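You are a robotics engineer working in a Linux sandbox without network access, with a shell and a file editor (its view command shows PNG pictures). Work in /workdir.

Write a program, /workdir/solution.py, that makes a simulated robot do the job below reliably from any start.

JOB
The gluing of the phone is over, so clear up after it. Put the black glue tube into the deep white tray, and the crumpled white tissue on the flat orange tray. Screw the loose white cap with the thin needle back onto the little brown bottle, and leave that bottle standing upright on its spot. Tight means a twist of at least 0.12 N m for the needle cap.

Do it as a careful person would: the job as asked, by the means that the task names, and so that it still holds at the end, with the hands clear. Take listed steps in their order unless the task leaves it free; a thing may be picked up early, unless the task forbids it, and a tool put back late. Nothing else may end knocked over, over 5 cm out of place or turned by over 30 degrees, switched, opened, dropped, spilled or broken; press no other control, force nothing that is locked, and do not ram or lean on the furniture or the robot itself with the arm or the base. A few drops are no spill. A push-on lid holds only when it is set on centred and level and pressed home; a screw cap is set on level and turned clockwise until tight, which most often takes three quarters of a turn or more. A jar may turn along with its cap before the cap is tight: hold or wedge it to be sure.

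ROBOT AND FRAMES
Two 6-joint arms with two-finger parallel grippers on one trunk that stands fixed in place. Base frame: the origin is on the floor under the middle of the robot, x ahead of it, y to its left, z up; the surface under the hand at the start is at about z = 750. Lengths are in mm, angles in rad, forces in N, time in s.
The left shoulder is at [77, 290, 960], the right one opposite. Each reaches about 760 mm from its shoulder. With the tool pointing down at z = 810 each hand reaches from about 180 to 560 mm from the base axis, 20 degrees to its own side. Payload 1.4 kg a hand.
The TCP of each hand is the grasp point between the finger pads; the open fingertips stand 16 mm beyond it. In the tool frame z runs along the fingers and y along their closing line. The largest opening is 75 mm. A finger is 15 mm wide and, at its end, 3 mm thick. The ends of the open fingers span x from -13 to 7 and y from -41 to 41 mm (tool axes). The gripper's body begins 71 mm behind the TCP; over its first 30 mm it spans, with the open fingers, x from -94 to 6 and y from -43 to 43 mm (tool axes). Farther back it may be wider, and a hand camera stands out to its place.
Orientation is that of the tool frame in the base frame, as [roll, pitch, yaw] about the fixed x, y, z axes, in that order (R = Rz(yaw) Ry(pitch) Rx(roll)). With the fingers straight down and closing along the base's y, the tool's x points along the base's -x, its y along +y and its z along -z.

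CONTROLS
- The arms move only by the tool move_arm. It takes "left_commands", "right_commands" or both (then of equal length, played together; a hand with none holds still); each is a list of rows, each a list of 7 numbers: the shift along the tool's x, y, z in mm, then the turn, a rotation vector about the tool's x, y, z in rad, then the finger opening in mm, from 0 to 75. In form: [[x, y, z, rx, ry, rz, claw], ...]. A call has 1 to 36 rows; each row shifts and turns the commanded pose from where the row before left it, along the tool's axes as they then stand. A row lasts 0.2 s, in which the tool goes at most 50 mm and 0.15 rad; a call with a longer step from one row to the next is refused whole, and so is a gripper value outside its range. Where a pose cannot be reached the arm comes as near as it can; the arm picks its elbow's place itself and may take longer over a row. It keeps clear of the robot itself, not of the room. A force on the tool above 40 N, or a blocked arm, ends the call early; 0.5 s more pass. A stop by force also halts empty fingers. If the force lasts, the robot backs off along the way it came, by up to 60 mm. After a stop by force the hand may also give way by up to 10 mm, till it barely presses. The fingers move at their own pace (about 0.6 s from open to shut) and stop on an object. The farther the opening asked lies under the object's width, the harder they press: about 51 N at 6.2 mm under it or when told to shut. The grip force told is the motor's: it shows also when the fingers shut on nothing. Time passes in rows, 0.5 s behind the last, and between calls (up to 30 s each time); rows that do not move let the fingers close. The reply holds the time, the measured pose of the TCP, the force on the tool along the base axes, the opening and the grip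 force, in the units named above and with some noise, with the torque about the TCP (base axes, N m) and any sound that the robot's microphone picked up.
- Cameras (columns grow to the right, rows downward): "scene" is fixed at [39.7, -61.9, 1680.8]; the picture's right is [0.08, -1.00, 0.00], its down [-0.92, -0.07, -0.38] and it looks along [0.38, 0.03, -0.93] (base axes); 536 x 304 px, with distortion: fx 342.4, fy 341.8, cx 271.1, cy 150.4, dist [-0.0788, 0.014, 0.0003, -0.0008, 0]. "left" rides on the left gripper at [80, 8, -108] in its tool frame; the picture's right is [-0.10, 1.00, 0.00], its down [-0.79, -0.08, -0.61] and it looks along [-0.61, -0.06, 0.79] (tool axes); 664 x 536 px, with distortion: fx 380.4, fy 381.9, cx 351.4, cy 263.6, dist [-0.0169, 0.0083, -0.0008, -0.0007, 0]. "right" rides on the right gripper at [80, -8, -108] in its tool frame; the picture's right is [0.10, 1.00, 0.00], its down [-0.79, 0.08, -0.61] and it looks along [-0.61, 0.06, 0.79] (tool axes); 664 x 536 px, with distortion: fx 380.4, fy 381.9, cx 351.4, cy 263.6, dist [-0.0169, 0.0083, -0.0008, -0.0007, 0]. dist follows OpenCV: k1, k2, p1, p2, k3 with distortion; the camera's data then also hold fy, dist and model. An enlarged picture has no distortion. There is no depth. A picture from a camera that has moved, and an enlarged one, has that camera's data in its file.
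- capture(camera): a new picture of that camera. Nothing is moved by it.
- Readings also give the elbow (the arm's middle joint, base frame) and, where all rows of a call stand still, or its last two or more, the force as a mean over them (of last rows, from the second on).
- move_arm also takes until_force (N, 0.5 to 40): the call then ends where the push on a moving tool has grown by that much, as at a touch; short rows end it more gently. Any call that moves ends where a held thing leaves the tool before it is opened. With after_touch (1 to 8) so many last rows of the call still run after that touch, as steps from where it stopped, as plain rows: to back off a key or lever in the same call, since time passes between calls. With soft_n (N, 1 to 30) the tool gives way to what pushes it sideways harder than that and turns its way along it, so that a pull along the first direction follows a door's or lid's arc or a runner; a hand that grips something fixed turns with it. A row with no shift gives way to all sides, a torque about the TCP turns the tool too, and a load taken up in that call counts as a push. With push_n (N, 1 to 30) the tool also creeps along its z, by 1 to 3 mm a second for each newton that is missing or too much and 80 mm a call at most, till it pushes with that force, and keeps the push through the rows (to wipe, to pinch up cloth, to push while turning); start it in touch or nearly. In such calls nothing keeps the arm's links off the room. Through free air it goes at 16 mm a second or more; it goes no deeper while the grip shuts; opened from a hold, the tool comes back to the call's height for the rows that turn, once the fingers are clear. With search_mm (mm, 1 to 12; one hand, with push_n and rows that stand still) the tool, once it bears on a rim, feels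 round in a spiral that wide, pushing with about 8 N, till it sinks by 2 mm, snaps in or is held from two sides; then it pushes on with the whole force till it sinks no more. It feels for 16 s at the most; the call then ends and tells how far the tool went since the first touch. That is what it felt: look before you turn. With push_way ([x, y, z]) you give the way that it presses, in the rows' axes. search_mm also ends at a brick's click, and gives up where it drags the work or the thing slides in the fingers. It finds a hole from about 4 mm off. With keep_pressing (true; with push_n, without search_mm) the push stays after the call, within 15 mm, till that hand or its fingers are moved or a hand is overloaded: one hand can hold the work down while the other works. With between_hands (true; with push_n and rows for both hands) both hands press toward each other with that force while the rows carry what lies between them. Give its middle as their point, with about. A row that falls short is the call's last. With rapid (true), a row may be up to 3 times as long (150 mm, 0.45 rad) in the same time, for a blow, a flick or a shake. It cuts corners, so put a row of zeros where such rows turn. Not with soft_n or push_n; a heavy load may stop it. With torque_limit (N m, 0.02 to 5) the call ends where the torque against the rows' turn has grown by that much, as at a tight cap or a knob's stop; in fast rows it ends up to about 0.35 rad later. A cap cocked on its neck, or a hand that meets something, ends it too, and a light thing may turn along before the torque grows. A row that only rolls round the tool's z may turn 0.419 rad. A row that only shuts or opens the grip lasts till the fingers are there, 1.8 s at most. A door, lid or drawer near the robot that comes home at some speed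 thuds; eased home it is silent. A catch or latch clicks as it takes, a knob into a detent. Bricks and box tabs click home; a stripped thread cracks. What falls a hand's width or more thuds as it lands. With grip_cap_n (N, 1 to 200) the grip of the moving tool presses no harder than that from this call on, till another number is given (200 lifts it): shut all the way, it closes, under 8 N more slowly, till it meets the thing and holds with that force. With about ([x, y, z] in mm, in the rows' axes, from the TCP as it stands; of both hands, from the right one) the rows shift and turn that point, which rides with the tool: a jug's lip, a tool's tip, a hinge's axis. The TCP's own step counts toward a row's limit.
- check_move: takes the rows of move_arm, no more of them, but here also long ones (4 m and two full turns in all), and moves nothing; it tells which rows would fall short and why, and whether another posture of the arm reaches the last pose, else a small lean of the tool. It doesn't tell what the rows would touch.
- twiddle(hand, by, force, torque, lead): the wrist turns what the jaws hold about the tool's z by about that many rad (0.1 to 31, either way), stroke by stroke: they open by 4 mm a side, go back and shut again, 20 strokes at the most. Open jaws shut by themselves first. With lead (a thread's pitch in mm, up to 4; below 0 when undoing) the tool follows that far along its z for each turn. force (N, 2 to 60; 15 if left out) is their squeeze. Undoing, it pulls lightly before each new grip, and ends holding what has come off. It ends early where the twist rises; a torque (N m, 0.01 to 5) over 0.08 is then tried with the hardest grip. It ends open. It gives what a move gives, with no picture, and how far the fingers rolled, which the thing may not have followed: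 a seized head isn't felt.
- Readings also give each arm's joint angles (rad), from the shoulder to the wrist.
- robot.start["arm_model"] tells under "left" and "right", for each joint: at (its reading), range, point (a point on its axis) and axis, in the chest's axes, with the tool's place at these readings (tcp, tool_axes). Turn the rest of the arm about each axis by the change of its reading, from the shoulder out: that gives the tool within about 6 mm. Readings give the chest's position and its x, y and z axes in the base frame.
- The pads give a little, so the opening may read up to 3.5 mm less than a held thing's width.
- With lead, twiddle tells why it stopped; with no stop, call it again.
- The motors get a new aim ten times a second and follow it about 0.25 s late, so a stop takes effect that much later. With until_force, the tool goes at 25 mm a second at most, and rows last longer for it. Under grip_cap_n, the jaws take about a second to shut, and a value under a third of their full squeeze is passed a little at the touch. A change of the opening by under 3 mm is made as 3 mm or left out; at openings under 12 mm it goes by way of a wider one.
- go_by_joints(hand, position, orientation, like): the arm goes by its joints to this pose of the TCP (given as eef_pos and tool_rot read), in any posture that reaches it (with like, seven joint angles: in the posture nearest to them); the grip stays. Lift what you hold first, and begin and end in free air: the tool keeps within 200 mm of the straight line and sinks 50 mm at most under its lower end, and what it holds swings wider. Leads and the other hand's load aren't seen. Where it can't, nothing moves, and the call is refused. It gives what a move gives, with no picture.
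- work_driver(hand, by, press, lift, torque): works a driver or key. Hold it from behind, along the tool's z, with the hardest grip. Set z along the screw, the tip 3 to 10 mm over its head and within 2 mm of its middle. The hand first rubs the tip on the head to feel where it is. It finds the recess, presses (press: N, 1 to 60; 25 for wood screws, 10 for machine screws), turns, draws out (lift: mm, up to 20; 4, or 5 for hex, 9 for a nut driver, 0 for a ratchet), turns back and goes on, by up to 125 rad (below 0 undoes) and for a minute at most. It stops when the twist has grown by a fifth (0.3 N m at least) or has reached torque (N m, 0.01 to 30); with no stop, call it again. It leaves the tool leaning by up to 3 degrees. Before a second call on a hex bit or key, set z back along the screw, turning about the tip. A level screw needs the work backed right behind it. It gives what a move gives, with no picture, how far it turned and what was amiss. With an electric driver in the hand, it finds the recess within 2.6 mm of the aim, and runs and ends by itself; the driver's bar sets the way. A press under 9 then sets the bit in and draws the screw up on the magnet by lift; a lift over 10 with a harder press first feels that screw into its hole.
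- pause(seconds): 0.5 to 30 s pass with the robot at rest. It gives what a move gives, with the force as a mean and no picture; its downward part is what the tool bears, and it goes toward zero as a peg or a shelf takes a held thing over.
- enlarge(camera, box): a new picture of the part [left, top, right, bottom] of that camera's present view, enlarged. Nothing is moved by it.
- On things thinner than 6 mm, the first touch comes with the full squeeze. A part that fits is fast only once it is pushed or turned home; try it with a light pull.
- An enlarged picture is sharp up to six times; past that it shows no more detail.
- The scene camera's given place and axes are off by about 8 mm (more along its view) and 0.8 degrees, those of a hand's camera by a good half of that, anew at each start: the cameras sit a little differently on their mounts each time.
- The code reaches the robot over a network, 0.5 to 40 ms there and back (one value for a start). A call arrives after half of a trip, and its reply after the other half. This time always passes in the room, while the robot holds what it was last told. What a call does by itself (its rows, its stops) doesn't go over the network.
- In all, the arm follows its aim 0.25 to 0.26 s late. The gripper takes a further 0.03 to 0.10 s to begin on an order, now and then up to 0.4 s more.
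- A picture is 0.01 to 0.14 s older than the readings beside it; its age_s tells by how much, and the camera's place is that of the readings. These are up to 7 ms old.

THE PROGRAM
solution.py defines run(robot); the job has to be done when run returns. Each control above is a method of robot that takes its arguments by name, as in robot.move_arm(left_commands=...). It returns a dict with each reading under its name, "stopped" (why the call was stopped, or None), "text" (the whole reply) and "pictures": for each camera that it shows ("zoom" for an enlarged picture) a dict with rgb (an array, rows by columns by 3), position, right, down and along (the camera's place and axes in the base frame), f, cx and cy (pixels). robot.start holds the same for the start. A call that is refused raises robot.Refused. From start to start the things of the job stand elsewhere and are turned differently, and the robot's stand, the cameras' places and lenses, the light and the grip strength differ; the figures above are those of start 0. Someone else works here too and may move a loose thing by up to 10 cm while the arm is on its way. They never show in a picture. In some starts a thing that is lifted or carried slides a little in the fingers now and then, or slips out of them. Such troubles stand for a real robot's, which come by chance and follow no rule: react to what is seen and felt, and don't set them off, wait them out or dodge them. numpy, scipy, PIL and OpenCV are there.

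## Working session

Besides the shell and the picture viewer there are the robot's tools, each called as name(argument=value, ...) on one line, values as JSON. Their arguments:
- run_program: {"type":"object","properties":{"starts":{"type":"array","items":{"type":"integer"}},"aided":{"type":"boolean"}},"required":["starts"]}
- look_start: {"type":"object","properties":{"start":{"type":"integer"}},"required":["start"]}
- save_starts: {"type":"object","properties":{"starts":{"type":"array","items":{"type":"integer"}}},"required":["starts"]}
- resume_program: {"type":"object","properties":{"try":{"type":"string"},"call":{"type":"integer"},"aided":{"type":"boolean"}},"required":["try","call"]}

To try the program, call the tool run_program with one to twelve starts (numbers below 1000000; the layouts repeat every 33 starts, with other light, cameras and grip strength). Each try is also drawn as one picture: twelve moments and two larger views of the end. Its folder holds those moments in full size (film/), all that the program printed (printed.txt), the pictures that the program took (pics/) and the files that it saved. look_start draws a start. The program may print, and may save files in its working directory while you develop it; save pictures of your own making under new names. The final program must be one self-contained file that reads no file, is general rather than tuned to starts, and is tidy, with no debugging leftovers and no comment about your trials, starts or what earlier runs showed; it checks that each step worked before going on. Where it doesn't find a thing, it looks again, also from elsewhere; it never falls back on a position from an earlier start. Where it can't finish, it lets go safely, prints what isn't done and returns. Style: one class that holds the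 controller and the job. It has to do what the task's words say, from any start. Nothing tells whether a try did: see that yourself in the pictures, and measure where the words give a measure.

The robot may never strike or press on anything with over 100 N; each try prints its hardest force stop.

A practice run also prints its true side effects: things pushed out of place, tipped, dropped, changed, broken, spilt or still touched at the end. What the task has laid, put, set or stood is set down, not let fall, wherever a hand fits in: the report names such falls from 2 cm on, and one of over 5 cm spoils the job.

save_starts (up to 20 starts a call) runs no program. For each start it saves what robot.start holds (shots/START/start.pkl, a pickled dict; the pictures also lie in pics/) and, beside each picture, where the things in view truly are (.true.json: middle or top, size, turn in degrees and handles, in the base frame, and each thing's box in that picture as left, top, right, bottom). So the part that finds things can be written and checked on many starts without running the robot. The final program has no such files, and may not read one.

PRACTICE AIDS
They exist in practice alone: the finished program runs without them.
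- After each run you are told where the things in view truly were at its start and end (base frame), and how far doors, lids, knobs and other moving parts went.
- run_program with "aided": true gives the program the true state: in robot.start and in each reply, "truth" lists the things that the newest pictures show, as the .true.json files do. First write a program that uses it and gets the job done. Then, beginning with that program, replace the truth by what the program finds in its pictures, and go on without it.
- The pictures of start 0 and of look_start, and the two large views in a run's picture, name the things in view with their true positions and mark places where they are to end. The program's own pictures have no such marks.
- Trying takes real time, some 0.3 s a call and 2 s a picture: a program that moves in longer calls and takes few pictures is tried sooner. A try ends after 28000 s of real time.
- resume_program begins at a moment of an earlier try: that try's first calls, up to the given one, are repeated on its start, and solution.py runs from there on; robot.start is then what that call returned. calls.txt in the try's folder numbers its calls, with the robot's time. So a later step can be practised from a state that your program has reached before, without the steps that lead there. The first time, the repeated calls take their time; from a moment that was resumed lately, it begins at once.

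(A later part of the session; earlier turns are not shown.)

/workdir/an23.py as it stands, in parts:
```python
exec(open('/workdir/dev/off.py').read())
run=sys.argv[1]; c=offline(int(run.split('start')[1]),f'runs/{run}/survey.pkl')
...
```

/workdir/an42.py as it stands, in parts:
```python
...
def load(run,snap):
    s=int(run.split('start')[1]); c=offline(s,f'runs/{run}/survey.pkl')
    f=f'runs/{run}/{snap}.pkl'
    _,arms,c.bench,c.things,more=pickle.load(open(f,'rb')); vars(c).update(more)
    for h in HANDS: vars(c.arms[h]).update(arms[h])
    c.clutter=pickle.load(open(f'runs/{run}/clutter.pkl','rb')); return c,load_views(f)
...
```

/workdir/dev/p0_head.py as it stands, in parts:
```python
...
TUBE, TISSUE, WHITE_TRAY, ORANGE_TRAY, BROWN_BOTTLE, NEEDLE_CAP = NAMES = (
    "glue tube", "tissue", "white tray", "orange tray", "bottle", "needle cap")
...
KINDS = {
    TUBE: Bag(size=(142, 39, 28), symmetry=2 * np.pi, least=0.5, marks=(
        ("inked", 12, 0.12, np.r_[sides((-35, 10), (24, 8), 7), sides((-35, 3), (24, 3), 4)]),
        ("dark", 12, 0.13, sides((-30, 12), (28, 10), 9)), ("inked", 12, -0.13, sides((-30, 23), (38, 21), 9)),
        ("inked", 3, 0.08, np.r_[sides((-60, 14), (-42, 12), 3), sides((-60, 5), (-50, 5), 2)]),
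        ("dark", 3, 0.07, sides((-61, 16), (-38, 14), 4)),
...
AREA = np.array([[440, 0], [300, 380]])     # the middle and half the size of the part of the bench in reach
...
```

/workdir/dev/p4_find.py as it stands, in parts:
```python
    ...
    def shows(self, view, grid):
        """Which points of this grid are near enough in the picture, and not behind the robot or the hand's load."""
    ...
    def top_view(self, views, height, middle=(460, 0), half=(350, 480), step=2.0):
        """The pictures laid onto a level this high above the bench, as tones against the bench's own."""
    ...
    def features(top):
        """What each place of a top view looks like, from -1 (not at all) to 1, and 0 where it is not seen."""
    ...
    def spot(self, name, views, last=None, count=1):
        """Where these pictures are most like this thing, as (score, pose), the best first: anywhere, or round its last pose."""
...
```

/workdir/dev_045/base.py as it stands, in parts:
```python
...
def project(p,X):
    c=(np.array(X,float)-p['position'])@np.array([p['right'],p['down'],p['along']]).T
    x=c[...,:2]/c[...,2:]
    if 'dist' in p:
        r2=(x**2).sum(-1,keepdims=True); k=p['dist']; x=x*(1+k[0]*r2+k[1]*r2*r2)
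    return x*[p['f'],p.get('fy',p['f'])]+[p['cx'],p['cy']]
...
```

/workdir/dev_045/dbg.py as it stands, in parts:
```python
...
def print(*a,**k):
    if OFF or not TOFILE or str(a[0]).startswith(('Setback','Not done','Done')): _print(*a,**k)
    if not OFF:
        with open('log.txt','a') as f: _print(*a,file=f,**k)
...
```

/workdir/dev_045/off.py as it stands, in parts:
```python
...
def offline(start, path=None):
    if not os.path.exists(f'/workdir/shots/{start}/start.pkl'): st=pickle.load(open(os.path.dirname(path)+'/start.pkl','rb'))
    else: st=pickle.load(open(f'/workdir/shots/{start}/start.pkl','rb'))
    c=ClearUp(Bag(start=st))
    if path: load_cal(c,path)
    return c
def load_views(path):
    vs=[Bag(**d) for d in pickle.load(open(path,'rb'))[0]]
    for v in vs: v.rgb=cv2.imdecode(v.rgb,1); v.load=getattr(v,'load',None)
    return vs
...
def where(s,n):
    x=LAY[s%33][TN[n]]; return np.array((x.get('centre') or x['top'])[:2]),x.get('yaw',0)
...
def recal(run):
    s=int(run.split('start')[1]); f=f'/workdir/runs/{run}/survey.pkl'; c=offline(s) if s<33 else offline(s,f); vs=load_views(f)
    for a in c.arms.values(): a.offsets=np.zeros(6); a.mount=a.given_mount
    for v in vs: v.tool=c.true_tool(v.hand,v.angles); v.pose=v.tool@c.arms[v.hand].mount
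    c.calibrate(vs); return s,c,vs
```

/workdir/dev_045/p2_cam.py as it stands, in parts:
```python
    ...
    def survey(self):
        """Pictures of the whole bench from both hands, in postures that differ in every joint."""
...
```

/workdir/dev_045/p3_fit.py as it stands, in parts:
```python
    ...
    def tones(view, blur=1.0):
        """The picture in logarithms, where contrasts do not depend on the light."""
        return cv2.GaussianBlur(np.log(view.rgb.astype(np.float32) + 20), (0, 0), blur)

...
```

run_program(starts=[13,4,8,9,30,1,55,36], aided=true)

```text
start 13: the program ran to its end; ended at 498 s after 313 calls; force stops 0; side effects: none; picture: runs/047_start13/film.png
truly, at the start (base frame, mm): black glue tube middle [592.0, 137.0, 760.0], turned 161.0 degrees; white tray top [653.0, -34.0, 753.0], turned 42.0 degrees; crumpled tissue middle [638.0, 267.0, 758.0]; silicone parts tray middle [371.0, 114.0, 755.0], turned -70.0 degrees; needle bottle middle [372.0, -120.0, 774.0], turned -56.0 degrees; alcohol pad tin middle [424.0, -219.0, 757.0], turned 45.0 degrees; lid middle [541.0, -220.0, 860.0], turned -135.0 degrees; cleaning sponge middle [353.0, -283.0, 761.0]; needle cap middle [482.0, -6.0, 763.0], turned 48.0 degrees; alcohol bottle middle [541.0, -220.0, 806.0], turned -135.0 degrees; big plastic cup middle [503.0, -275.0, 785.0], turned 45.0 degrees; lid middle [593.0, -188.0, 831.0], turned -135.0 degrees; small plastic cup middle [458.0, -317.0, 770.0], turned 45.0 degrees; flux bottle middle [593.0, -188.0, 791.0], turned -135.0 degrees; cap of the black glue tube middle [577.0, 195.0, 766.0], turned 161.0 degrees; spare battery middle [399.0, -357.0, 752.0], turned 49.0 degrees
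truly, at the end (base frame, mm): black glue tube middle [650.0, -40.0, 764.0], turned -87.0 degrees; white tray top [653.0, -34.0, 753.0], turned 42.0 degrees; crumpled tissue middle [364.0, 114.0, 766.0]; silicone parts tray middle [364.0, 114.0, 755.0], turned -73.0 degrees; needle bottle middle [372.0, -121.0, 774.0], turned 17.0 degrees; toothbrush middle [251.0, -378.0, 758.0], turned 49.0 degrees; spare battery middle [307.0, -442.0, 752.0], turned 40.0 degrees; heating plate middle [170.0, -594.0, 790.0], turned 45.0 degrees; cleaning sponge middle [353.0, -283.0, 761.0]; heat dial middle [242.0, -624.0, 777.0], turned to 0.0 degrees (shut 0.0, open 180.0); spare battery middle [399.0, -357.0, 752.0], turned 49.0 degrees; small plastic cup middle [458.0, -317.0, 770.0], turned 45.0 degrees; alcohol pad tin middle [424.0, -219.0, 757.0], turned 45.0 degrees; job sheet middle [457.0, -585.0, 752.0], its own corners [[452.0, -672.0, 750.0], [539.0, -614.0, 752.0], [462.0, -497.0, 752.0], [375.0, -555.0, 752.0]], 100% lying open; big plastic cup middle [503.0, -275.0, 785.0], turned 45.0 degrees; needle cap middle [387.0, -107.0, 798.0], turned -105.0 degrees
truly, parts that move: heat dial turns from 0 (shut) to 180 (open) degrees: 0 at the start, 0 to 0 on the way, 0 at the end; holder jaw slides from 0 (shut) to 35 (open) mm: -0 at the start, -0 to -0 on the way, -0 at the end
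Setback: the right arm does not reach [399. 119. 790.]
Setback: the cap sits aslant in the fingers
Done.

start 4: the program ran to its end; ended at 357 s after 239 calls; force stops 0; side effects: none; picture: runs/047_start4/film.png
truly, at the start (base frame, mm): black glue tube middle [321.0, 66.0, 760.0], turned -154.0 degrees; white tray top [521.0, -17.0, 753.0], turned 90.0 degrees; crumpled tissue middle [262.0, 190.0, 758.0]; silicone parts tray middle [247.0, -123.0, 755.0], turned -74.0 degrees; needle bottle middle [341.0, -183.0, 774.0], turned -114.0 degrees; lid middle [538.0, -223.0, 860.0], turned -90.0 degrees; cap of the black glue tube middle [270.0, 96.0, 766.0], turned -154.0 degrees; lid middle [552.0, -164.0, 831.0], turned -90.0 degrees; needle cap middle [345.0, -113.0, 763.0], turned 93.0 degrees; alcohol bottle middle [538.0, -223.0, 806.0], turned -90.0 degrees; alcohol pad tin middle [455.0, -305.0, 757.0], turned 90.0 degrees; flux bottle middle [552.0, -164.0, 791.0], turned -90.0 degrees; big plastic cup middle [550.0, -289.0, 785.0], turned 90.0 degrees; lid middle [340.0, 270.0, 782.0], turned 90.0 degrees; power supply plug middle [455.0, 175.0, 783.0], turned 90.0 degrees; solder paste jar middle [340.0, 270.0, 767.0], turned 90.0 degrees
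truly, at the end (base frame, mm): black glue tube middle [519.0, 6.0, 764.0], turned -38.0 degrees; white tray top [519.0, -17.0, 753.0], turned 90.0 degrees; crumpled tissue middle [248.0, -120.0, 766.0]; silicone parts tray middle [247.0, -123.0, 755.0], turned -74.0 degrees; needle bottle middle [339.0, -182.0, 774.0], turned -23.0 degrees; lid middle [340.0, 390.0, 782.0], turned 90.0 degrees; lid middle [340.0, 330.0, 782.0], turned 90.0 degrees; tip cleaner jar middle [340.0, 390.0, 767.0], turned 90.0 degrees; solder mask jar middle [340.0, 330.0, 767.0], turned 90.0 degrees; lid middle [340.0, 270.0, 782.0], turned 90.0 degrees; solder paste jar middle [340.0, 270.0, 767.0], turned 90.0 degrees; solder station plug middle [470.0, 455.0, 783.0], turned 90.0 degrees; bench power supply middle [487.0, 318.0, 803.0], turned 90.0 degrees; cleaning sponge middle [450.0, -400.0, 761.0]; needle cap middle [355.0, -169.0, 798.0], turned -108.0 degrees; alcohol pad tin middle [455.0, -305.0, 757.0], turned 90.0 degrees
truly, parts that move: focus knob turns from -150 (shut) to 150 (open) degrees: -0.8 at the start, -0.8 to -0.8 on the way, -0.8 at the end; fan switch slides from 0 (shut) to 6 (open) mm: 0 at the start, 0 to 0 on the way, 0 at the end; lamp switch slides from 0 (shut) to 6 (open) mm: -0 at the start, -0 to -0 on the way, -0 at the end; top left parts cabinet drawer slides from 0 (shut) to 125 (open) mm: 0 at the start, 0 to 0 on the way, 0 at the end; fan rotor turns from 0 (shut) to 360 (open) degrees: 0 at the start, 0 to 0 on the way, 0 at the end
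Done.

start 8: the program ran to its end; ended at 362 s after 228 calls; force stops 0; side effects: none; picture: runs/047_start8/film.png
truly, at the start (base frame, mm): black glue tube middle [371.0, 66.0, 760.0], turned -154.0 degrees; white tray top [554.0, 0.0, 753.0], turned 85.0 degrees; crumpled tissue middle [312.0, 190.0, 758.0]; silicone parts tray middle [268.0, -106.0, 755.0], turned 115.0 degrees; needle bottle middle [413.0, -270.0, 774.0], turned -70.0 degrees; lid middle [390.0, 390.0, 782.0], turned 90.0 degrees; lid middle [390.0, 330.0, 782.0], turned 90.0 degrees; tip cleaner jar middle [390.0, 390.0, 767.0], turned 90.0 degrees; solder mask jar middle [390.0, 330.0, 767.0], turned 90.0 degrees; needle cap middle [395.0, -113.0, 763.0], turned 93.0 degrees; lid middle [390.0, 270.0, 782.0], turned 90.0 degrees; lid middle [588.0, -223.0, 860.0], turned -90.0 degrees; solder paste jar middle [390.0, 270.0, 767.0], turned 90.0 degrees; alcohol pad tin middle [505.0, -305.0, 757.0], turned 90.0 degrees; solder station plug middle [520.0, 455.0, 783.0], turned 90.0 degrees; lid middle [602.0, -164.0, 831.0], turned -90.0 degrees
truly, at the end (base frame, mm): black glue tube middle [553.0, 3.0, 764.0], turned -41.0 degrees; white tray top [553.0, 0.0, 753.0], turned 85.0 degrees; crumpled tissue middle [269.0, -107.0, 766.0]; silicone parts tray middle [268.0, -106.0, 755.0], turned 115.0 degrees; needle bottle middle [410.0, -270.0, 774.0], turned 20.0 degrees; lid middle [390.0, 330.0, 782.0], turned 90.0 degrees; solder mask jar middle [390.0, 330.0, 767.0], turned 90.0 degrees; lid middle [390.0, 270.0, 782.0], turned 90.0 degrees; needle cap middle [425.0, -256.0, 798.0], turned -105.0 degrees; solder paste jar middle [390.0, 270.0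, 767.0], turned 90.0 degrees; cleaning sponge middle [500.0, -400.0, 761.0]; alcohol pad tin middle [505.0, -305.0, 757.0], turned 90.0 degrees; bench power supply middle [537.0, 318.0, 803.0], turned 90.0 degrees; toothbrush middle [495.0, -540.0, 758.0], turned 94.0 degrees; power supply plug middle [505.0, 175.0, 783.0], turned 90.0 degrees; power supply mains cord middle [531.0, 220.0, 763.0]
truly, parts that move: bottom left parts cabinet drawer slides from 0 (shut) to 125 (open) mm: 0 at the start, 0 to 0 on the way, 0 at the end; middle left parts cabinet drawer slides from 0 (shut) to 125 (open) mm: 0 at the start, 0 to 0 on the way, 0 at the end; fan switch slides from 0 (shut) to 6 (open) mm: 0 at the start, 0 to 0 on the way, 0 at the end; fan rotor turns from 0 (shut) to 360 (open) degrees: 0 at the start, 0 to 0 on the way, 0 at the end
Done.

start 9: the program ran to its end; ended at 488 s after 312 calls; force stops 0; side effects: none; picture: runs/047_start9/film.png
truly, at the start (base frame, mm): black glue tube middle [321.0, 166.0, 760.0], turned -154.0 degrees; white tray top [521.0, 83.0, 753.0], turned 90.0 degrees; crumpled tissue middle [262.0, 290.0, 758.0]; silicone parts tray middle [239.0, -16.0, 755.0], turned 15.0 degrees; needle bottle middle [392.0, -113.0, 774.0], turned 102.0 degrees; cap of the black glue tube middle [270.0, 196.0, 766.0], turned -154.0 degrees; needle cap middle [345.0, -13.0, 763.0], turned 93.0 degrees; lid middle [538.0, -123.0, 860.0], turned -90.0 degrees; power supply plug middle [455.0, 275.0, 783.0], turned 90.0 degrees; lid middle [552.0, -64.0, 831.0], turned -90.0 degrees; alcohol pad tin middle [455.0, -205.0, 757.0], turned 90.0 degrees; alcohol bottle middle [538.0, -123.0, 806.0], turned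 -90.0 degrees; lid middle [340.0, 370.0, 782.0], turned 90.0 degrees; solder paste jar middle [340.0, 370.0, 767.0], turned 90.0 degrees; flux bottle middle [552.0, -64.0, 791.0], turned -90.0 degrees; big plastic cup middle [550.0, -189.0, 785.0], turned 90.0 degrees
truly, at the end (base frame, mm): black glue tube middle [522.0, 92.0, 764.0], turned -33.0 degrees; white tray top [521.0, 83.0, 753.0], turned 90.0 degrees; crumpled tissue middle [218.0, -110.0, 766.0]; silicone parts tray middle [215.0, -106.0, 755.0], turned 9.0 degrees; needle bottle middle [387.0, -116.0, 774.0], turned 151.0 degrees; lid middle [340.0, 430.0, 782.0], turned 90.0 degrees; lid middle [340.0, 370.0, 782.0], turned 90.0 degrees; lid middle [340.0, 490.0, 782.0], turned 90.0 degrees; solder mask jar middle [340.0, 430.0, 767.0], turned 90.0 degrees; solder paste jar middle [340.0, 370.0, 767.0], turned 90.0 degrees; tip cleaner jar middle [340.0, 490.0, 767.0], turned 90.0 degrees; toothbrush middle [445.0, -440.0, 758.0], turned 94.0 degrees; bench power supply middle [487.0, 418.0, 803.0], turned 90.0 degrees; power supply plug middle [455.0, 275.0, 783.0], turned 90.0 degrees; cleaning sponge middle [450.0, -300.0, 761.0]; solder station plug middle [470.0, 555.0, 783.0], turned 90.0 degrees
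truly, parts that move: fan switch slides from 0 (shut) to 6 (open) mm: 0 at the start, 0 to 0 on the way, 0 at the end; fan rotor turns from 0 (shut) to 360 (open) degrees: 0 at the start, 0 to 0 on the way, 0 at the end
Setback: the orange tray has been moved
Setback: the cap is not seen on the bottle
Done.

start 30: the program ran to its end; ended at 412 s after 280 calls; force stops 0; side effects: none; picture: runs/047_start30/film.png
truly, at the start (base frame, mm): black glue tube middle [321.0, 116.0, 760.0], turned -154.0 degrees; white tray top [521.0, 33.0, 753.0], turned 90.0 degrees; crumpled tissue middle [262.0, 240.0, 758.0]; silicone parts tray middle [209.0, -70.0, 755.0], turned 164.0 degrees; needle bottle middle [331.0, -231.0, 774.0], turned -61.0 degrees; lid middle [538.0, -173.0, 860.0], turned -90.0 degrees; cap of the black glue tube middle [270.0, 146.0, 766.0], turned -154.0 degrees; alcohol pad tin middle [455.0, -255.0, 757.0], turned 90.0 degrees; needle cap middle [345.0, -63.0, 763.0], turned 93.0 degrees; alcohol bottle middle [538.0, -173.0, 806.0], turned -90.0 degrees; lid middle [552.0, -114.0, 831.0], turned -90.0 degrees; cleaning sponge middle [450.0, -350.0, 761.0]; big plastic cup middle [550.0, -239.0, 785.0], turned 90.0 degrees; flux bottle middle [552.0, -114.0, 791.0], turned -90.0 degrees; small plastic cup middle [548.0, -300.0, 770.0], turned 90.0 degrees; power supply plug middle [455.0, 225.0, 783.0], turned 90.0 degrees
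truly, at the end (base frame, mm): black glue tube middle [527.0, 41.0, 764.0], turned -157.0 degrees; white tray top [521.0, 33.0, 753.0], turned 90.0 degrees; crumpled tissue middle [207.0, -66.0, 766.0]; silicone parts tray middle [209.0, -70.0, 755.0], turned 164.0 degrees; needle bottle middle [325.0, -235.0, 774.0], turned 11.0 degrees; lid middle [340.0, 380.0, 782.0], turned 90.0 degrees; lid middle [340.0, 440.0, 782.0], turned 90.0 degrees; lid middle [340.0, 320.0, 782.0], turned 90.0 degrees; solder mask jar middle [340.0, 380.0, 767.0], turned 90.0 degrees; tip cleaner jar middle [340.0, 440.0, 767.0], turned 90.0 degrees; solder paste jar middle [340.0, 320.0, 767.0], turned 90.0 degrees; needle cap middle [344.0, -225.0, 798.0], turned -120.0 degrees; bench power supply middle [487.0, 368.0, 803.0], turned 90.0 degrees; solder station plug middle [470.0, 505.0, 783.0], turned 90.0 degrees; cleaning sponge middle [450.0, -350.0, 761.0]; toothbrush middle [445.0, -490.0, 758.0], turned 94.0 degrees
truly, parts that move: focus knob turns from -150 (shut) to 150 (open) degrees: -0.8 at the start, -0.8 to -0.8 on the way, -0.8 at the end; fan switch slides from 0 (shut) to 6 (open) mm: 0 at the start, 0 to 0 on the way, 0 at the end; holder jaw slides from 0 (shut) to 35 (open) mm: -0 at the start, -0 to -0 on the way, -0 at the end; fan rotor turns from 0 (shut) to 360 (open) degrees: 0 at the start, 0 to 0 on the way, 0 at the end
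Setback: the left arm was stopped: stopped in row 4 (left hand): the held thing left the tool; the commanded pose is now the measured one
Done.

start 1: the program ran to its end; ended at 339 s after 211 calls; force stops 0; side effects: none; picture: runs/047_start1/film.png
truly, at the start (base frame, mm): black glue tube middle [321.0, 116.0, 760.0], turned -154.0 degrees; white tray top [521.0, 33.0, 753.0], turned 90.0 degrees; crumpled tissue middle [262.0, 240.0, 758.0]; silicone parts tray middle [214.0, -76.0, 755.0], turned 171.0 degrees; needle bottle middle [343.0, -160.0, 774.0], turned 62.0 degrees; cap of the black glue tube middle [270.0, 146.0, 766.0], turned -154.0 degrees; needle cap middle [345.0, -63.0, 763.0], turned 93.0 degrees; power supply plug middle [455.0, 225.0, 783.0], turned 90.0 degrees; lid middle [538.0, -173.0, 860.0], turned -90.0 degrees; lid middle [340.0, 320.0, 782.0], turned 90.0 degrees; alcohol pad tin middle [455.0, -255.0, 757.0], turned 90.0 degrees; solder paste jar middle [340.0, 320.0, 767.0], turned 90.0 degrees; lid middle [552.0, -114.0, 831.0], turned -90.0 degrees; alcohol bottle middle [538.0, -173.0, 806.0], turned -90.0 degrees; power supply mains cord middle [481.0, 271.0, 763.0]; white tray middle [521.0, 33.0, 766.0], turned 90.0 degrees
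truly, at the end (base frame, mm): black glue tube middle [519.0, 40.0, 764.0], turned -40.0 degrees; white tray top [520.0, 33.0, 753.0], turned 90.0 degrees; crumpled tissue middle [215.0, -75.0, 766.0]; silicone parts tray middle [214.0, -76.0, 755.0], turned 171.0 degrees; needle bottle middle [341.0, -167.0, 774.0], turned 141.0 degrees; lid middle [340.0, 380.0, 782.0], turned 90.0 degrees; lid middle [340.0, 440.0, 782.0], turned 90.0 degrees; lid middle [340.0, 320.0, 782.0], turned 90.0 degrees; solder mask jar middle [340.0, 380.0, 767.0], turned 90.0 degrees; tip cleaner jar middle [340.0, 440.0, 767.0], turned 90.0 degrees; solder paste jar middle [340.0, 320.0, 767.0], turned 90.0 degrees; cleaning sponge middle [450.0, -350.0, 761.0]; bench power supply middle [487.0, 368.0, 803.0], turned 90.0 degrees; needle cap middle [356.0, -153.0, 798.0], turned -104.0 degrees; solder station plug middle [470.0, 505.0, 783.0], turned 90.0 degrees; toothbrush middle [445.0, -490.0, 758.0], turned 94.0 degrees
truly, parts that move: focus knob turns from -150 (shut) to 150 (open) degrees: -0.8 at the start, -0.8 to -0.8 on the way, -0.8 at the end; holder jaw slides from 0 (shut) to 35 (open) mm: -0 at the start, -0 to -0 on the way, -0 at the end; fan switch slides from 0 (shut) to 6 (open) mm: 0 at the start, 0 to 0 on the way, 0 at the end; fan rotor turns from 0 (shut) to 360 (open) degrees: 0 at the start, 0 to 0 on the way, 0 at the end
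Done.

start 55: the program ran to its end; ended at 1184 s after 710 calls; force stops 0; side effects: none; picture: runs/047_start55/film.png
truly, at the start (base frame, mm): black glue tube middle [592.0, 137.0, 760.0], turned 161.0 degrees; white tray top [675.0, -62.0, 753.0], turned 45.0 degrees; crumpled tissue middle [638.0, 267.0, 758.0]; silicone parts tray middle [320.0, 68.0, 755.0], turned 76.0 degrees; needle bottle middle [452.0, -67.0, 774.0], turned -6.0 degrees; cap of the black glue tube middle [577.0, 195.0, 766.0], turned 161.0 degrees; alcohol pad tin middle [424.0, -219.0, 757.0], turned 45.0 degrees; cleaning sponge middle [353.0, -283.0, 761.0]; needle cap middle [482.0, -6.0, 763.0], turned 48.0 degrees; lid middle [541.0, -220.0, 860.0], turned -135.0 degrees; alcohol bottle middle [541.0, -220.0, 806.0], turned -135.0 degrees; big plastic cup middle [503.0, -275.0, 785.0], turned 45.0 degrees; lid middle [593.0, -188.0, 831.0], turned -135.0 degrees; small plastic cup middle [458.0, -317.0, 770.0], turned 45.0 degrees; spare battery middle [399.0, -357.0, 752.0], turned 49.0 degrees; toothbrush middle [251.0, -378.0, 758.0], turned 49.0 degrees
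truly, at the end (base frame, mm): black glue tube middle [666.0, -73.0, 764.0], turned 94.0 degrees; white tray top [675.0, -63.0, 753.0], turned 45.0 degrees; crumpled tissue middle [638.0, 267.0, 758.0]; silicone parts tray middle [320.0, 68.0, 755.0], turned 76.0 degrees; needle bottle middle [457.0, -65.0, 774.0], turned 85.0 degrees; toothbrush middle [251.0, -378.0, 758.0], turned 49.0 degrees; spare battery middle [307.0, -442.0, 752.0], turned 40.0 degrees; heating plate middle [170.0, -594.0, 790.0], turned 45.0 degrees; cleaning sponge middle [353.0, -283.0, 761.0]; spare battery middle [399.0, -357.0, 752.0], turned 49.0 degrees; small plastic cup middle [458.0, -317.0, 770.0], turned 45.0 degrees; alcohol pad tin middle [424.0, -219.0, 757.0], turned 45.0 degrees; big plastic cup middle [503.0, -275.0, 785.0], turned 45.0 degrees; job sheet middle [457.0, -585.0, 752.0], its own corners [[452.0, -672.0, 750.0], [539.0, -614.0, 752.0], [462.0, -497.0, 752.0], [375.0, -555.0, 752.0]], 100% lying open; lid middle [541.0, -220.0, 860.0], turned -135.0 degrees; mouse pad middle [515.0, -538.0, 751.0], turned 45.0 degrees
truly, parts that move: holder jaw slides from 0 (shut) to 35 (open) mm: -0 at the start, -0 to -0 on the way, -0 at the end; fan switch slides from 0 (shut) to 6 (open) mm: 0 at the start, 0 to 0 on the way, 0 at the end; primary mouse button turns from 0 (shut) to 2 (open) degrees: -0 at the start, -0 to -0 on the way, -0 at the end; secondary mouse button turns from 0 (shut) to 2 (open) degrees: -0 at the start, -0 to -0 on the way, -0 at the end
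Setback: the left arm does not reach [582. 135. 792.]
Setback: the left arm was stopped: stopped in row 3 (left hand): the held thing left the tool; the commanded pose is now the measured one
Setback: the glue tube has been moved
Setback: the right arm fell short
Setback: the tissue is not to be seen
Setback: the tissue is not to be seen
Setback: the tissue is not to be seen
Setback: the tissue is not to be seen
Setback: the tissue is not to be seen
Setback: the tissue is not to be seen
Setback: the tissue is not to be seen
Setback: the tissue is not to be seen
Setback: the tissue is not to be seen
Setback: the fingers do not get round the cap
Setback: the fingers do not get round the cap
Setback: the cap sits aslant in the fingers
Not done: the tissue is not on the orange tray

start 36: the program ran to its end; ended at 1072 s after 642 calls; force stops 0; side effects: none; picture: runs/047_start36/film.png
truly, at the start (base frame, mm): black glue tube middle [592.0, 137.0, 760.0], turned 161.0 degrees; white tray top [654.0, -38.0, 753.0], turned -139.0 degrees; crumpled tissue middle [638.0, 267.0, 758.0]; silicone parts tray middle [442.0, 196.0, 755.0], turned 65.0 degrees; needle bottle middle [337.0, -150.0, 774.0], turned -89.0 degrees; alcohol pad tin middle [424.0, -219.0, 757.0], turned 45.0 degrees; cleaning sponge middle [353.0, -283.0, 761.0]; lid middle [541.0, -220.0, 860.0], turned -135.0 degrees; needle cap middle [482.0, -6.0, 763.0], turned 48.0 degrees; alcohol bottle middle [541.0, -220.0, 806.0], turned -135.0 degrees; big plastic cup middle [503.0, -275.0, 785.0], turned 45.0 degrees; lid middle [593.0, -188.0, 831.0], turned -135.0 degrees; small plastic cup middle [458.0, -317.0, 770.0], turned 45.0 degrees; toothbrush middle [251.0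, -378.0, 758.0], turned 49.0 degrees; spare battery middle [399.0, -357.0, 752.0], turned 49.0 degrees; flux bottle middle [593.0, -188.0, 791.0], turned -135.0 degrees
truly, at the end (base frame, mm): black glue tube middle [649.0, -45.0, 764.0], turned 154.0 degrees; white tray top [654.0, -38.0, 753.0], turned -139.0 degrees; crumpled tissue middle [638.0, 267.0, 758.0]; silicone parts tray middle [442.0, 196.0, 755.0], turned 65.0 degrees; needle bottle middle [332.0, -153.0, 774.0], turned -15.0 degrees; toothbrush middle [251.0, -378.0, 758.0], turned 49.0 degrees; spare battery middle [307.0, -442.0, 752.0], turned 40.0 degrees; heating plate middle [170.0, -594.0, 790.0], turned 45.0 degrees; cleaning sponge middle [353.0, -283.0, 761.0]; spare battery middle [399.0, -357.0, 752.0], turned 49.0 degrees; small plastic cup middle [458.0, -317.0, 770.0], turned 45.0 degrees; needle cap middle [347.0, -140.0, 798.0], turned -107.0 degrees; alcohol pad tin middle [424.0, -219.0, 757.0], turned 45.0 degrees; job sheet middle [457.0, -585.0, 752.0], its own corners [[452.0, -672.0, 750.0], [539.0, -614.0, 752.0], [462.0, -497.0, 752.0], [375.0, -555.0, 752.0]], 100% lying open; big plastic cup middle [503.0, -275.0, 785.0], turned 45.0 degrees; lid middle [541.0, -220.0, 860.0], turned -135.0 degrees
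truly, parts that move: holder jaw slides from 0 (shut) to 35 (open) mm: -0 at the start, -0 to -0 on the way, -0 at the end
Setback: the right arm was stopped: stopped in row 5 (right hand): the held thing left the tool; the commanded pose is now the measured one
Setback: the glue tube has been moved
Setback: the tissue is not to be seen
Setback: the tissue is not to be seen
Setback: the tissue is not to be seen
Setback: the tissue is not to be seen
Setback: the tissue is not to be seen
Setback: the tissue is not to be seen
Setback: the tissue is not to be seen
Setback: the tissue is not to be seen
Setback: the tissue is not to be seen
Setback: the fingers do not get round the cap
Setback: the cap is not seen to sit well in the fingers
Not done: the tissue is not on the orange tray
```

```bash
cd /workdir && cat > an54.py <<'E'
exec(open('/workdir/dev/off.py').read())
# survey top view round a thing's true place: an54 nameIndex feats RUN...
name=NAMES[int(sys.argv[1])]; ims=[]; k=KINDS[name]
for run in sys.argv[3:]:
    s=int(run.split('start')[1]); f=f'runs/{run}/survey.pkl'; c=offline(s,f); vs=load_views(f); c.bench=pickle.load(open(f,'rb'))[2]
    w=where(s,name)[0]; r=c.spot(name,vs,None,3)
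    near=[x for x in r if np.linalg.norm(x[1][:2,3]-w)<35]; far=[x for x in r if np.linalg.norm(x[1][:2,3]-w)>=35]
    top=c.top_view(vs,k.marks[0][1],AREA[0],AREA[1]+60,2.0); ft=c.features(top)
    x,y=((w-top.corner)/2).astype(int); cut=np.s_[y-40:y+40,x-40:x+40]
    t=top.tones[cut]; ring=np.hypot(*(np.indices((80,80))-np.array([42,35])[:,None,None]))
    def st(m): q=t[m]; return '%.2f %.3f %.3f'%(np.median(q.mean(1)),np.median(q[:,2]-q[:,0]),np.median(q[:,0]-q[:,1]))
    print(run,'true %.2f'%(near[0][0] if near else -9),'other',['%.2f %s'%(x[0],x[1][:2,3].round()) for x in far[:1]],'in',st(ring<11),'out',st((ring>28)&(ring<36)))
    im=(np.clip(np.exp(t)*200,0,255).astype(np.uint8)*top.seen[cut][...,None])[...,::-1]
    im=cv2.resize(np.hstack([im,np.dstack([(ft[j][cut]*127+128).astype(np.uint8) for j in sys.argv[2].split(',')])]),None,fx=2,fy=2)
    cv2.putText(im,run,(2,12),0,.4,(0,0,255),1); ims.append(im)
while len(ims)%4: ims.append(ims[0]*0)
cv2.imwrite('s.png',np.vstack([np.hstack(ims[i:i+4]) for i in range(0,len(ims),4)]))
E
python an54.py 1 white,rough,white 047_start55 047_start36 047_start13 047_start4 047_start8 047_start9 047_start30 047_start1 045_start5 045_start23 045_start20 043_start22 043_start3 043_start15 043_start27 042_start14; head -1 runs/047_start55/log.txt runs/047_start36/log.txt
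```

```text
047_start55 true -9.00 other ['0.36 [ 634. -334.]'] in -0.04 -0.014 0.038 out 0.03 -0.038 0.022
047_start36 true -9.00 other ['0.32 [ 662. -302.]'] in 0.01 0.019 -0.005 out 0.01 0.007 -0.004
047_start13 true 0.83 other ['0.50 [ 396. -343.]'] in -0.05 0.066 -0.027 out -0.00 0.003 -0.003
047_start4 true 0.92 other ['0.38 [ 683. -186.]'] in -0.05 0.068 -0.026 out -0.02 0.005 -0.003
047_start8 true 0.85 other ['0.38 [382.  37.]'] in -0.11 0.065 -0.021 out -0.04 -0.002 0.003
047_start9 true 0.83 other ['0.53 [ 511. -318.]'] in -0.14 0.062 -0.018 out -0.06 -0.006 0.007
047_start30 true 0.90 other ['0.36 [364. 110.]'] in -0.20 0.069 -0.026 out -0.09 -0.002 -0.000
047_start1 true 0.92 other ['0.46 [ 517. -363.]'] in -0.15 0.070 -0.022 out -0.04 -0.002 0.003
045_start5 true 0.73 other ['0.51 [ 407. -339.]'] in -0.03 0.057 -0.025 out 0.03 -0.001 -0.000
045_start23 true 0.83 other ['0.51 [661.  42.]'] in -0.07 0.071 -0.026 out -0.02 0.009 -0.004
045_start20 true 0.87 other ['0.38 [573. 101.]'] in -0.08 0.071 -0.029 out 0.01 0.003 -0.004
043_start22 true 0.86 other ['0.41 [ 638. -332.]'] in -0.13 0.073 -0.028 out -0.02 0.006 -0.005
043_start3 true 0.76 other ['0.63 [ 394. -338.]'] in -0.01 0.061 -0.021 out 0.00 0.002 -0.001
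043_start15 true 0.85 other ['0.68 [ 517. -358.]'] in -0.07 0.062 -0.022 out -0.04 -0.005 0.003
043_start27 true 0.90 other ['0.59 [ 508. -374.]'] in -0.15 0.070 -0.026 out -0.04 0.005 -0.004
042_start14 true 0.91 other ['0.63 [ 533. -358.]'] in -0.18 0.068 -0.024 out -0.06 -0.002 0.001
==> runs/047_start55/log.txt <==
60.8 bench 745.0 {'glue tube': '(573,130,0|104)', 'white tray': '(658,-69,0|45)', 'orange tray': '(309,65,0|76)', 'bottle': '(441,-73,0|-0)', 'needle cap': '(489,-7,3|4)'}

==> runs/047_start36/log.txt <==
61.5 bench 742.7 {'glue tube': '(577,154,0|105)', 'white tray': '(650,-21,0|43)', 'orange tray': '(429,205,0|66)', 'bottle': '(335,-143,0|1)', 'needle cap': '(494,12,3|5)'}
```

View /workdir/s.png

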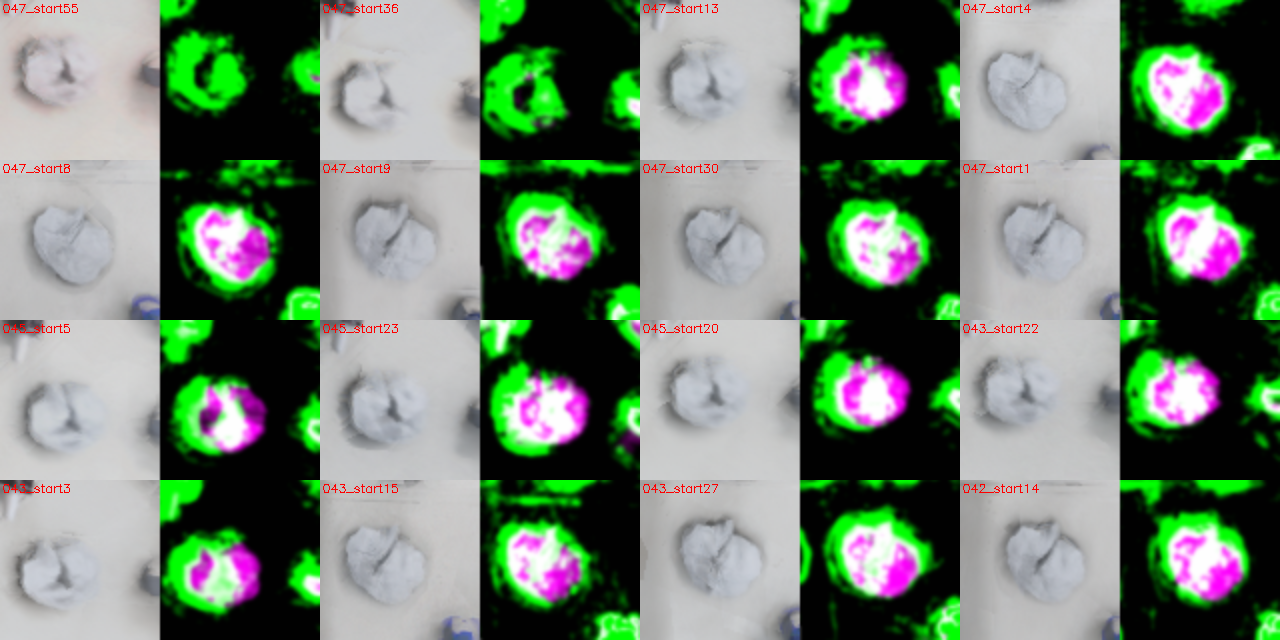

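```bash
cd /workdir && cat > an55.py <<'E'
exec(open('/workdir/dev/off.py').read())
rows=[]
for run in sys.argv[1:]:
    s=int(run.split('start')[1]); f=f'runs/{run}/survey.pkl'; c=offline(s,f); vs=load_views(f); c.bench=pickle.load(open(f,'rb'))[2]
    w=np.r_[where(s,TISSUE)[0]+[-10,5],c.bench+12]; ims=[]
    for i,v in enumerate(vs):
        if c.shows(v,w[None,None]).all():
            x,y=c.project(v,w).astype(int); q=v.rgb[max(y-8,0):y+8,max(x-8,0):x+8].reshape(-1,3)
            b=c.project(v,w+[-70,0,-12]).astype(int); qb=v.rgb[max(b[1]-4,0):b[1]+4,max(b[0]-4,0):b[0]+4].reshape(-1,3)
            print(run,i,v.hand,np.median(q,0),np.median(qb,0) if len(qb) else 0,'sat %.2f'%(v.rgb.max(2)>250).mean())
            ims.append(cv2.resize(v.rgb,None,fx=.5,fy=.5,interpolation=cv2.INTER_AREA))
    rows.append(np.hstack((ims+[ims[0]*0]*4)[:4]))
cv2.imwrite('s.png',np.vstack(rows)[...,::-1])
E
python an55.py 047_start55 047_start36 047_start13
```

```text
047_start55 0 left [247. 222. 199.] [255. 251. 213.] sat 0.31
047_start55 2 left [219.5 195.  176. ] [251.  217.  183.5] sat 0.16
047_start55 3 left [218. 194. 173.] [252. 217. 185.] sat 0.22
047_start55 4 left [209. 185. 165.] [253. 218. 185.] sat 0.20
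047_start55 6 left [240. 214. 192.] [255.  246.5 209.5] sat 0.32
047_start55 10 left [227. 202. 181.] [255.  228.  194.5] sat 0.20
047_start36 2 left [254. 254. 254.] [255. 255. 255.] sat 0.21
047_start36 3 left [254. 253. 254.] [255. 255. 254.] sat 0.24
047_start36 4 left [229.5 228.5 230.5] [255. 254. 246.] sat 0.20
047_start36 5 left [253. 254. 253.] [172. 170. 169.] sat 0.32
047_start36 10 left [254. 255. 255.] [255. 255. 255.] sat 0.25
047_start13 0 left [209. 215. 220.] [226. 226. 221.] sat 0.00
047_start13 2 left [213.  219.  224.5] [228.  228.  222.5] sat 0.04
047_start13 3 left [201.  206.  211.5] [226. 227. 220.] sat 0.03
047_start13 4 left [150. 154. 158.] [212. 211. 205.] sat 0.00
047_start13 5 left [173.  180.5 185.5] [157. 157. 169.] sat 0.06
047_start13 6 left [199. 206. 210.] [217. 216. 211.] sat 0.00
047_start13 10 left [228. 235. 240.] [249. 250. 244.] sat 0.09
047_start13 17 right [202. 207. 211.] [214. 212. 207.] sat 0.00
```

View /workdir/s.png

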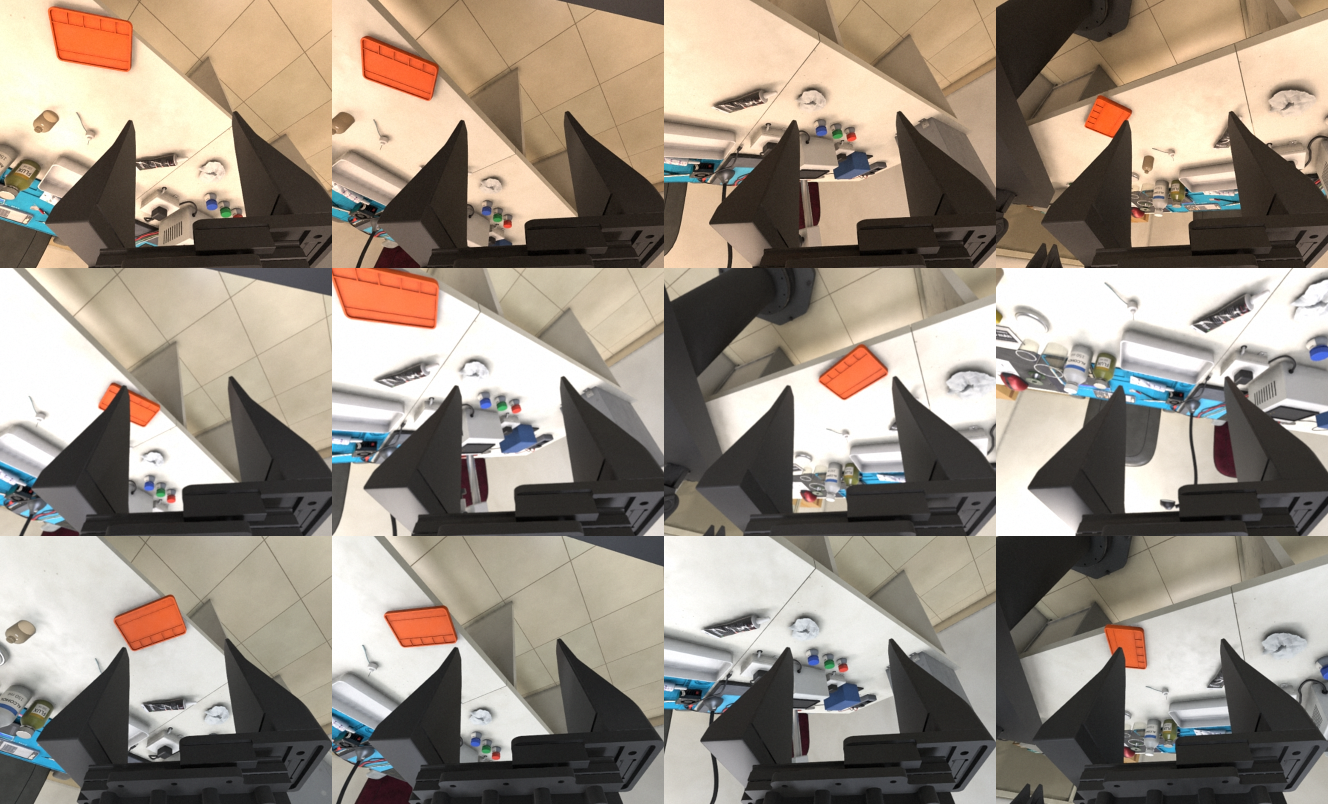

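save_starts(starts=[100,101,102,103,104,105,106,107,108,109,110,111,112,113,114,115,116,117,118,119])

```text
shots/100: start.pkl, pics/000_scene.true.json, pics/000_right.true.json, pics/000_left.true.json
shots/101: start.pkl, pics/000_scene.true.json, pics/000_right.true.json, pics/000_left.true.json
shots/102: start.pkl, pics/000_scene.true.json, pics/000_right.true.json, pics/000_left.true.json
shots/103: start.pkl, pics/000_scene.true.json, pics/000_right.true.json, pics/000_left.true.json
shots/104: start.pkl, pics/000_scene.true.json, pics/000_right.true.json, pics/000_left.true.json
shots/105: start.pkl, pics/000_scene.true.json, pics/000_right.true.json, pics/000_left.true.json
shots/106: start.pkl, pics/000_scene.true.json, pics/000_right.true.json, pics/000_left.true.json
shots/107: start.pkl, pics/000_scene.true.json, pics/000_right.true.json, pics/000_left.true.json
shots/108: start.pkl, pics/000_scene.true.json, pics/000_right.true.json, pics/000_left.true.json
shots/109: start.pkl, pics/000_scene.true.json, pics/000_right.true.json, pics/000_left.true.json
shots/110: start.pkl, pics/000_scene.true.json, pics/000_right.true.json, pics/000_left.true.json
shots/111: start.pkl, pics/000_scene.true.json, pics/000_right.true.json, pics/000_left.true.json
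shots/112: start.pkl, pics/000_scene.true.json, pics/000_right.true.json, pics/000_left.true.json
shots/113: start.pkl, pics/000_scene.true.json, pics/000_right.true.json, pics/000_left.true.json
shots/114: start.pkl, pics/000_scene.true.json, pics/000_right.true.json, pics/000_left.true.json
shots/115: start.pkl, pics/000_scene.true.json, pics/000_right.true.json, pics/000_left.true.json
shots/116: start.pkl, pics/000_scene.true.json, pics/000_right.true.json, pics/000_left.true.json
shots/117: start.pkl, pics/000_scene.true.json, pics/000_right.true.json, pics/000_left.true.json
shots/118: start.pkl, pics/000_scene.true.json, pics/000_right.true.json, pics/000_left.true.json
shots/119: start.pkl, pics/000_scene.true.json, pics/000_right.true.json, pics/000_left.true.json
```

save_starts(starts=[120,121,122,123,124,125,126,127,128,129,130,131,132,133,134,135,136,137,138,139])

```text
shots/120: start.pkl, pics/000_scene.true.json, pics/000_right.true.json, pics/000_left.true.json
shots/121: start.pkl, pics/000_scene.true.json, pics/000_right.true.json, pics/000_left.true.json
shots/122: start.pkl, pics/000_scene.true.json, pics/000_right.true.json, pics/000_left.true.json
shots/123: start.pkl, pics/000_scene.true.json, pics/000_right.true.json, pics/000_left.true.json
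shots/124: start.pkl, pics/000_scene.true.json, pics/000_right.true.json, pics/000_left.true.json
shots/125: start.pkl, pics/000_scene.true.json, pics/000_right.true.json, pics/000_left.true.json
shots/126: start.pkl, pics/000_scene.true.json, pics/000_right.true.json, pics/000_left.true.json
shots/127: start.pkl, pics/000_scene.true.json, pics/000_right.true.json, pics/000_left.true.json
shots/128: start.pkl, pics/000_scene.true.json, pics/000_right.true.json, pics/000_left.true.json
shots/129: start.pkl, pics/000_scene.true.json, pics/000_right.true.json, pics/000_left.true.json
shots/130: start.pkl, pics/000_scene.true.json, pics/000_right.true.json, pics/000_left.true.json
shots/131: start.pkl, pics/000_scene.true.json, pics/000_right.true.json, pics/000_left.true.json
shots/132: start.pkl, pics/000_scene.true.json, pics/000_right.true.json, pics/000_left.true.json
shots/133: start.pkl, pics/000_scene.true.json, pics/000_right.true.json, pics/000_left.true.json
shots/134: start.pkl, pics/000_scene.true.json, pics/000_right.true.json, pics/000_left.true.json
shots/135: start.pkl, pics/000_scene.true.json, pics/000_right.true.json, pics/000_left.true.json
shots/136: start.pkl, pics/000_scene.true.json, pics/000_right.true.json, pics/000_left.true.json
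shots/137: start.pkl, pics/000_scene.true.json, pics/000_right.true.json, pics/000_left.true.json
shots/138: start.pkl, pics/000_scene.true.json, pics/000_right.true.json, pics/000_left.true.json
shots/139: start.pkl, pics/000_scene.true.json, pics/000_right.true.json, pics/000_left.true.json
```

```bash
cd /workdir && cat > an56.py <<'E'
import cv2,numpy as np,glob,os
rows=[]
for d in glob.glob('shots/*/pics')+['runs/047_start55/pics','runs/047_start36/pics']:
    s=int(d.split('/')[1].split('start')[-1])
    for h in ('left','right'):
        im=cv2.imread(f'{d}/000_{h}.png')[...,::-1].astype(float); g=im.mean(2)
        hp=g-cv2.GaussianBlur(g,(0,0),2); noise=np.median(np.abs(hp[:200]))*1.48
        b=im[g>np.percentile(g,85)]
        rows.append((s,h,(im.max(2)>250).mean(),g.mean(),*np.median(b,0),noise,np.percentile(np.abs(hp),99)))
import pickle; pickle.dump(rows,open('expo.pkl','wb'))
A=np.array([r[2:] for r in rows]); np.set_printoptions(precision=2,suppress=True,linewidth=150)
old=np.array([r[0]<33 for r in rows])
for m in (old,~old): print(np.percentile(A[m],[0,10,50,90,100],axis=0))
for key,name,rev in ((lambda r:r[2],'sat',1),(lambda r:r[3],'dark',0),(lambda r:r[4]/r[6],'warm',1),(lambda r:r[4]/r[6],'cold',0),(lambda r:r[7]/r[3],'noise',1),(lambda r:r[8]/r[3],'blur',0)):
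    print(name,' '.join('%d%s(%d):%.2f'%(r[0],r[1][0],r[0]%33,key(r)) for r in sorted(rows,key=key,reverse=bool(rev))[:14]))
pick=[sorted(rows,key=k,reverse=rev)[:4] for k,rev in ((lambda r:r[2],True),(lambda r:r[3],False),(lambda r:r[4]/r[6],False),(lambda r:r[8]/r[3],False))]
def im(r):
    d=f'shots/{r[0]}/pics' if os.path.exists(f'shots/{r[0]}') else f'runs/047_start{r[0]}/pics'
    i=cv2.resize(cv2.imread(f'{d}/000_{r[1]}.png'),None,fx=.5,fy=.5,interpolation=cv2.INTER_AREA); cv2.putText(i,'%d%s'%(r[0],r[1][0]),(4,260),0,.7,(0,255,255),2); return i
cv2.imwrite('s.png',np.vstack([np.hstack([im(r) for r in p]) for p in pick]))
E
python an56.py
```

```text
[[  0.    96.28 166.   167.   155.     0.71  22.79]
 [  0.   107.96 184.   180.   168.5    0.9   28.99]
 [  0.   125.26 206.5  200.5  194.5    1.41  37.78]
 [  0.   139.84 231.   227.   221.5    2.31  45.31]
 [  0.16 159.07 255.   253.   251.     2.71  59.3 ]]
[[  0.    92.76    nan    nan    nan   0.44  25.39]
 [  0.   107.88    nan    nan    nan   0.99  27.51]
 [  0.   124.14    nan    nan    nan   1.52  37.81]
 [  0.08 150.66    nan    nan    nan   2.51  51.8 ]
 [  0.41 169.23    nan    nan    nan   2.76  60.26]]
sat 129r(30):0.41 128r(29):0.38 55l(22):0.31 107r(8):0.21 25l(25):0.16 36l(3):0.14 113l(14):0.14 1l(1):0.14 25r(25):0.13 116r(17):0.08 115r(16):0.08 107l(8):0.08 137l(5):0.08 130r(31):0.04
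dark 136l(4):92.76 26l(26):96.28 135l(3):96.86 123l(24):99.93 102l(3):101.87 22l(22):103.27 6l(6):103.85 127r(28):103.85 121l(22):103.90 111l(12):103.93 29r(29):104.68 23l(23):105.50 16r(16):105.73 106l(7):105.77
warm 24r(24):1.21 29r(29):1.18 113l(14):1.18 19r(19):1.18 31l(31):1.18 137l(5):1.17 137r(5):1.17 102r(3):1.17 30l(30):1.17 23r(23):1.16 26r(26):1.16 123l(24):1.16 24l(24):1.15 106l(7):1.14
cold 130r(31):0.92 135r(3):0.92 103l(4):0.94 127r(28):0.94 130l(31):0.95 132r(0):0.96 12l(12):0.97 5l(5):0.97 116l(17):0.97 135l(3):0.97 8r(8):0.97 15r(15):0.97 129l(30):0.98 6r(6):0.98
noise 123l(24):0.03 23r(23):0.02 106l(7):0.02 133l(1):0.02 100l(1):0.02 31r(31):0.02 17l(17):0.02 121l(22):0.02 101l(2):0.02 19l(19):0.02 119l(20):0.02 12r(12):0.02 28l(28):0.02 115l(16):0.02
blur 36l(3):0.17 137r(5):0.18 5l(5):0.21 7l(7):0.21 28l(28):0.21 55r(22):0.22 8l(8):0.22 27r(27):0.22 22l(22):0.22 121r(22):0.22 136r(4):0.22 5r(5):0.22 14l(14):0.22 120l(21):0.23
numpy/_core/fromnumeric.py:3860: RuntimeWarning: Mean of empty slice.
  return _methods._mean(a, axis=axis, dtype=dtype,
numpy/_core/_methods.py:136: RuntimeWarning: invalid value encountered in divide
  ret = um.true_divide(
```

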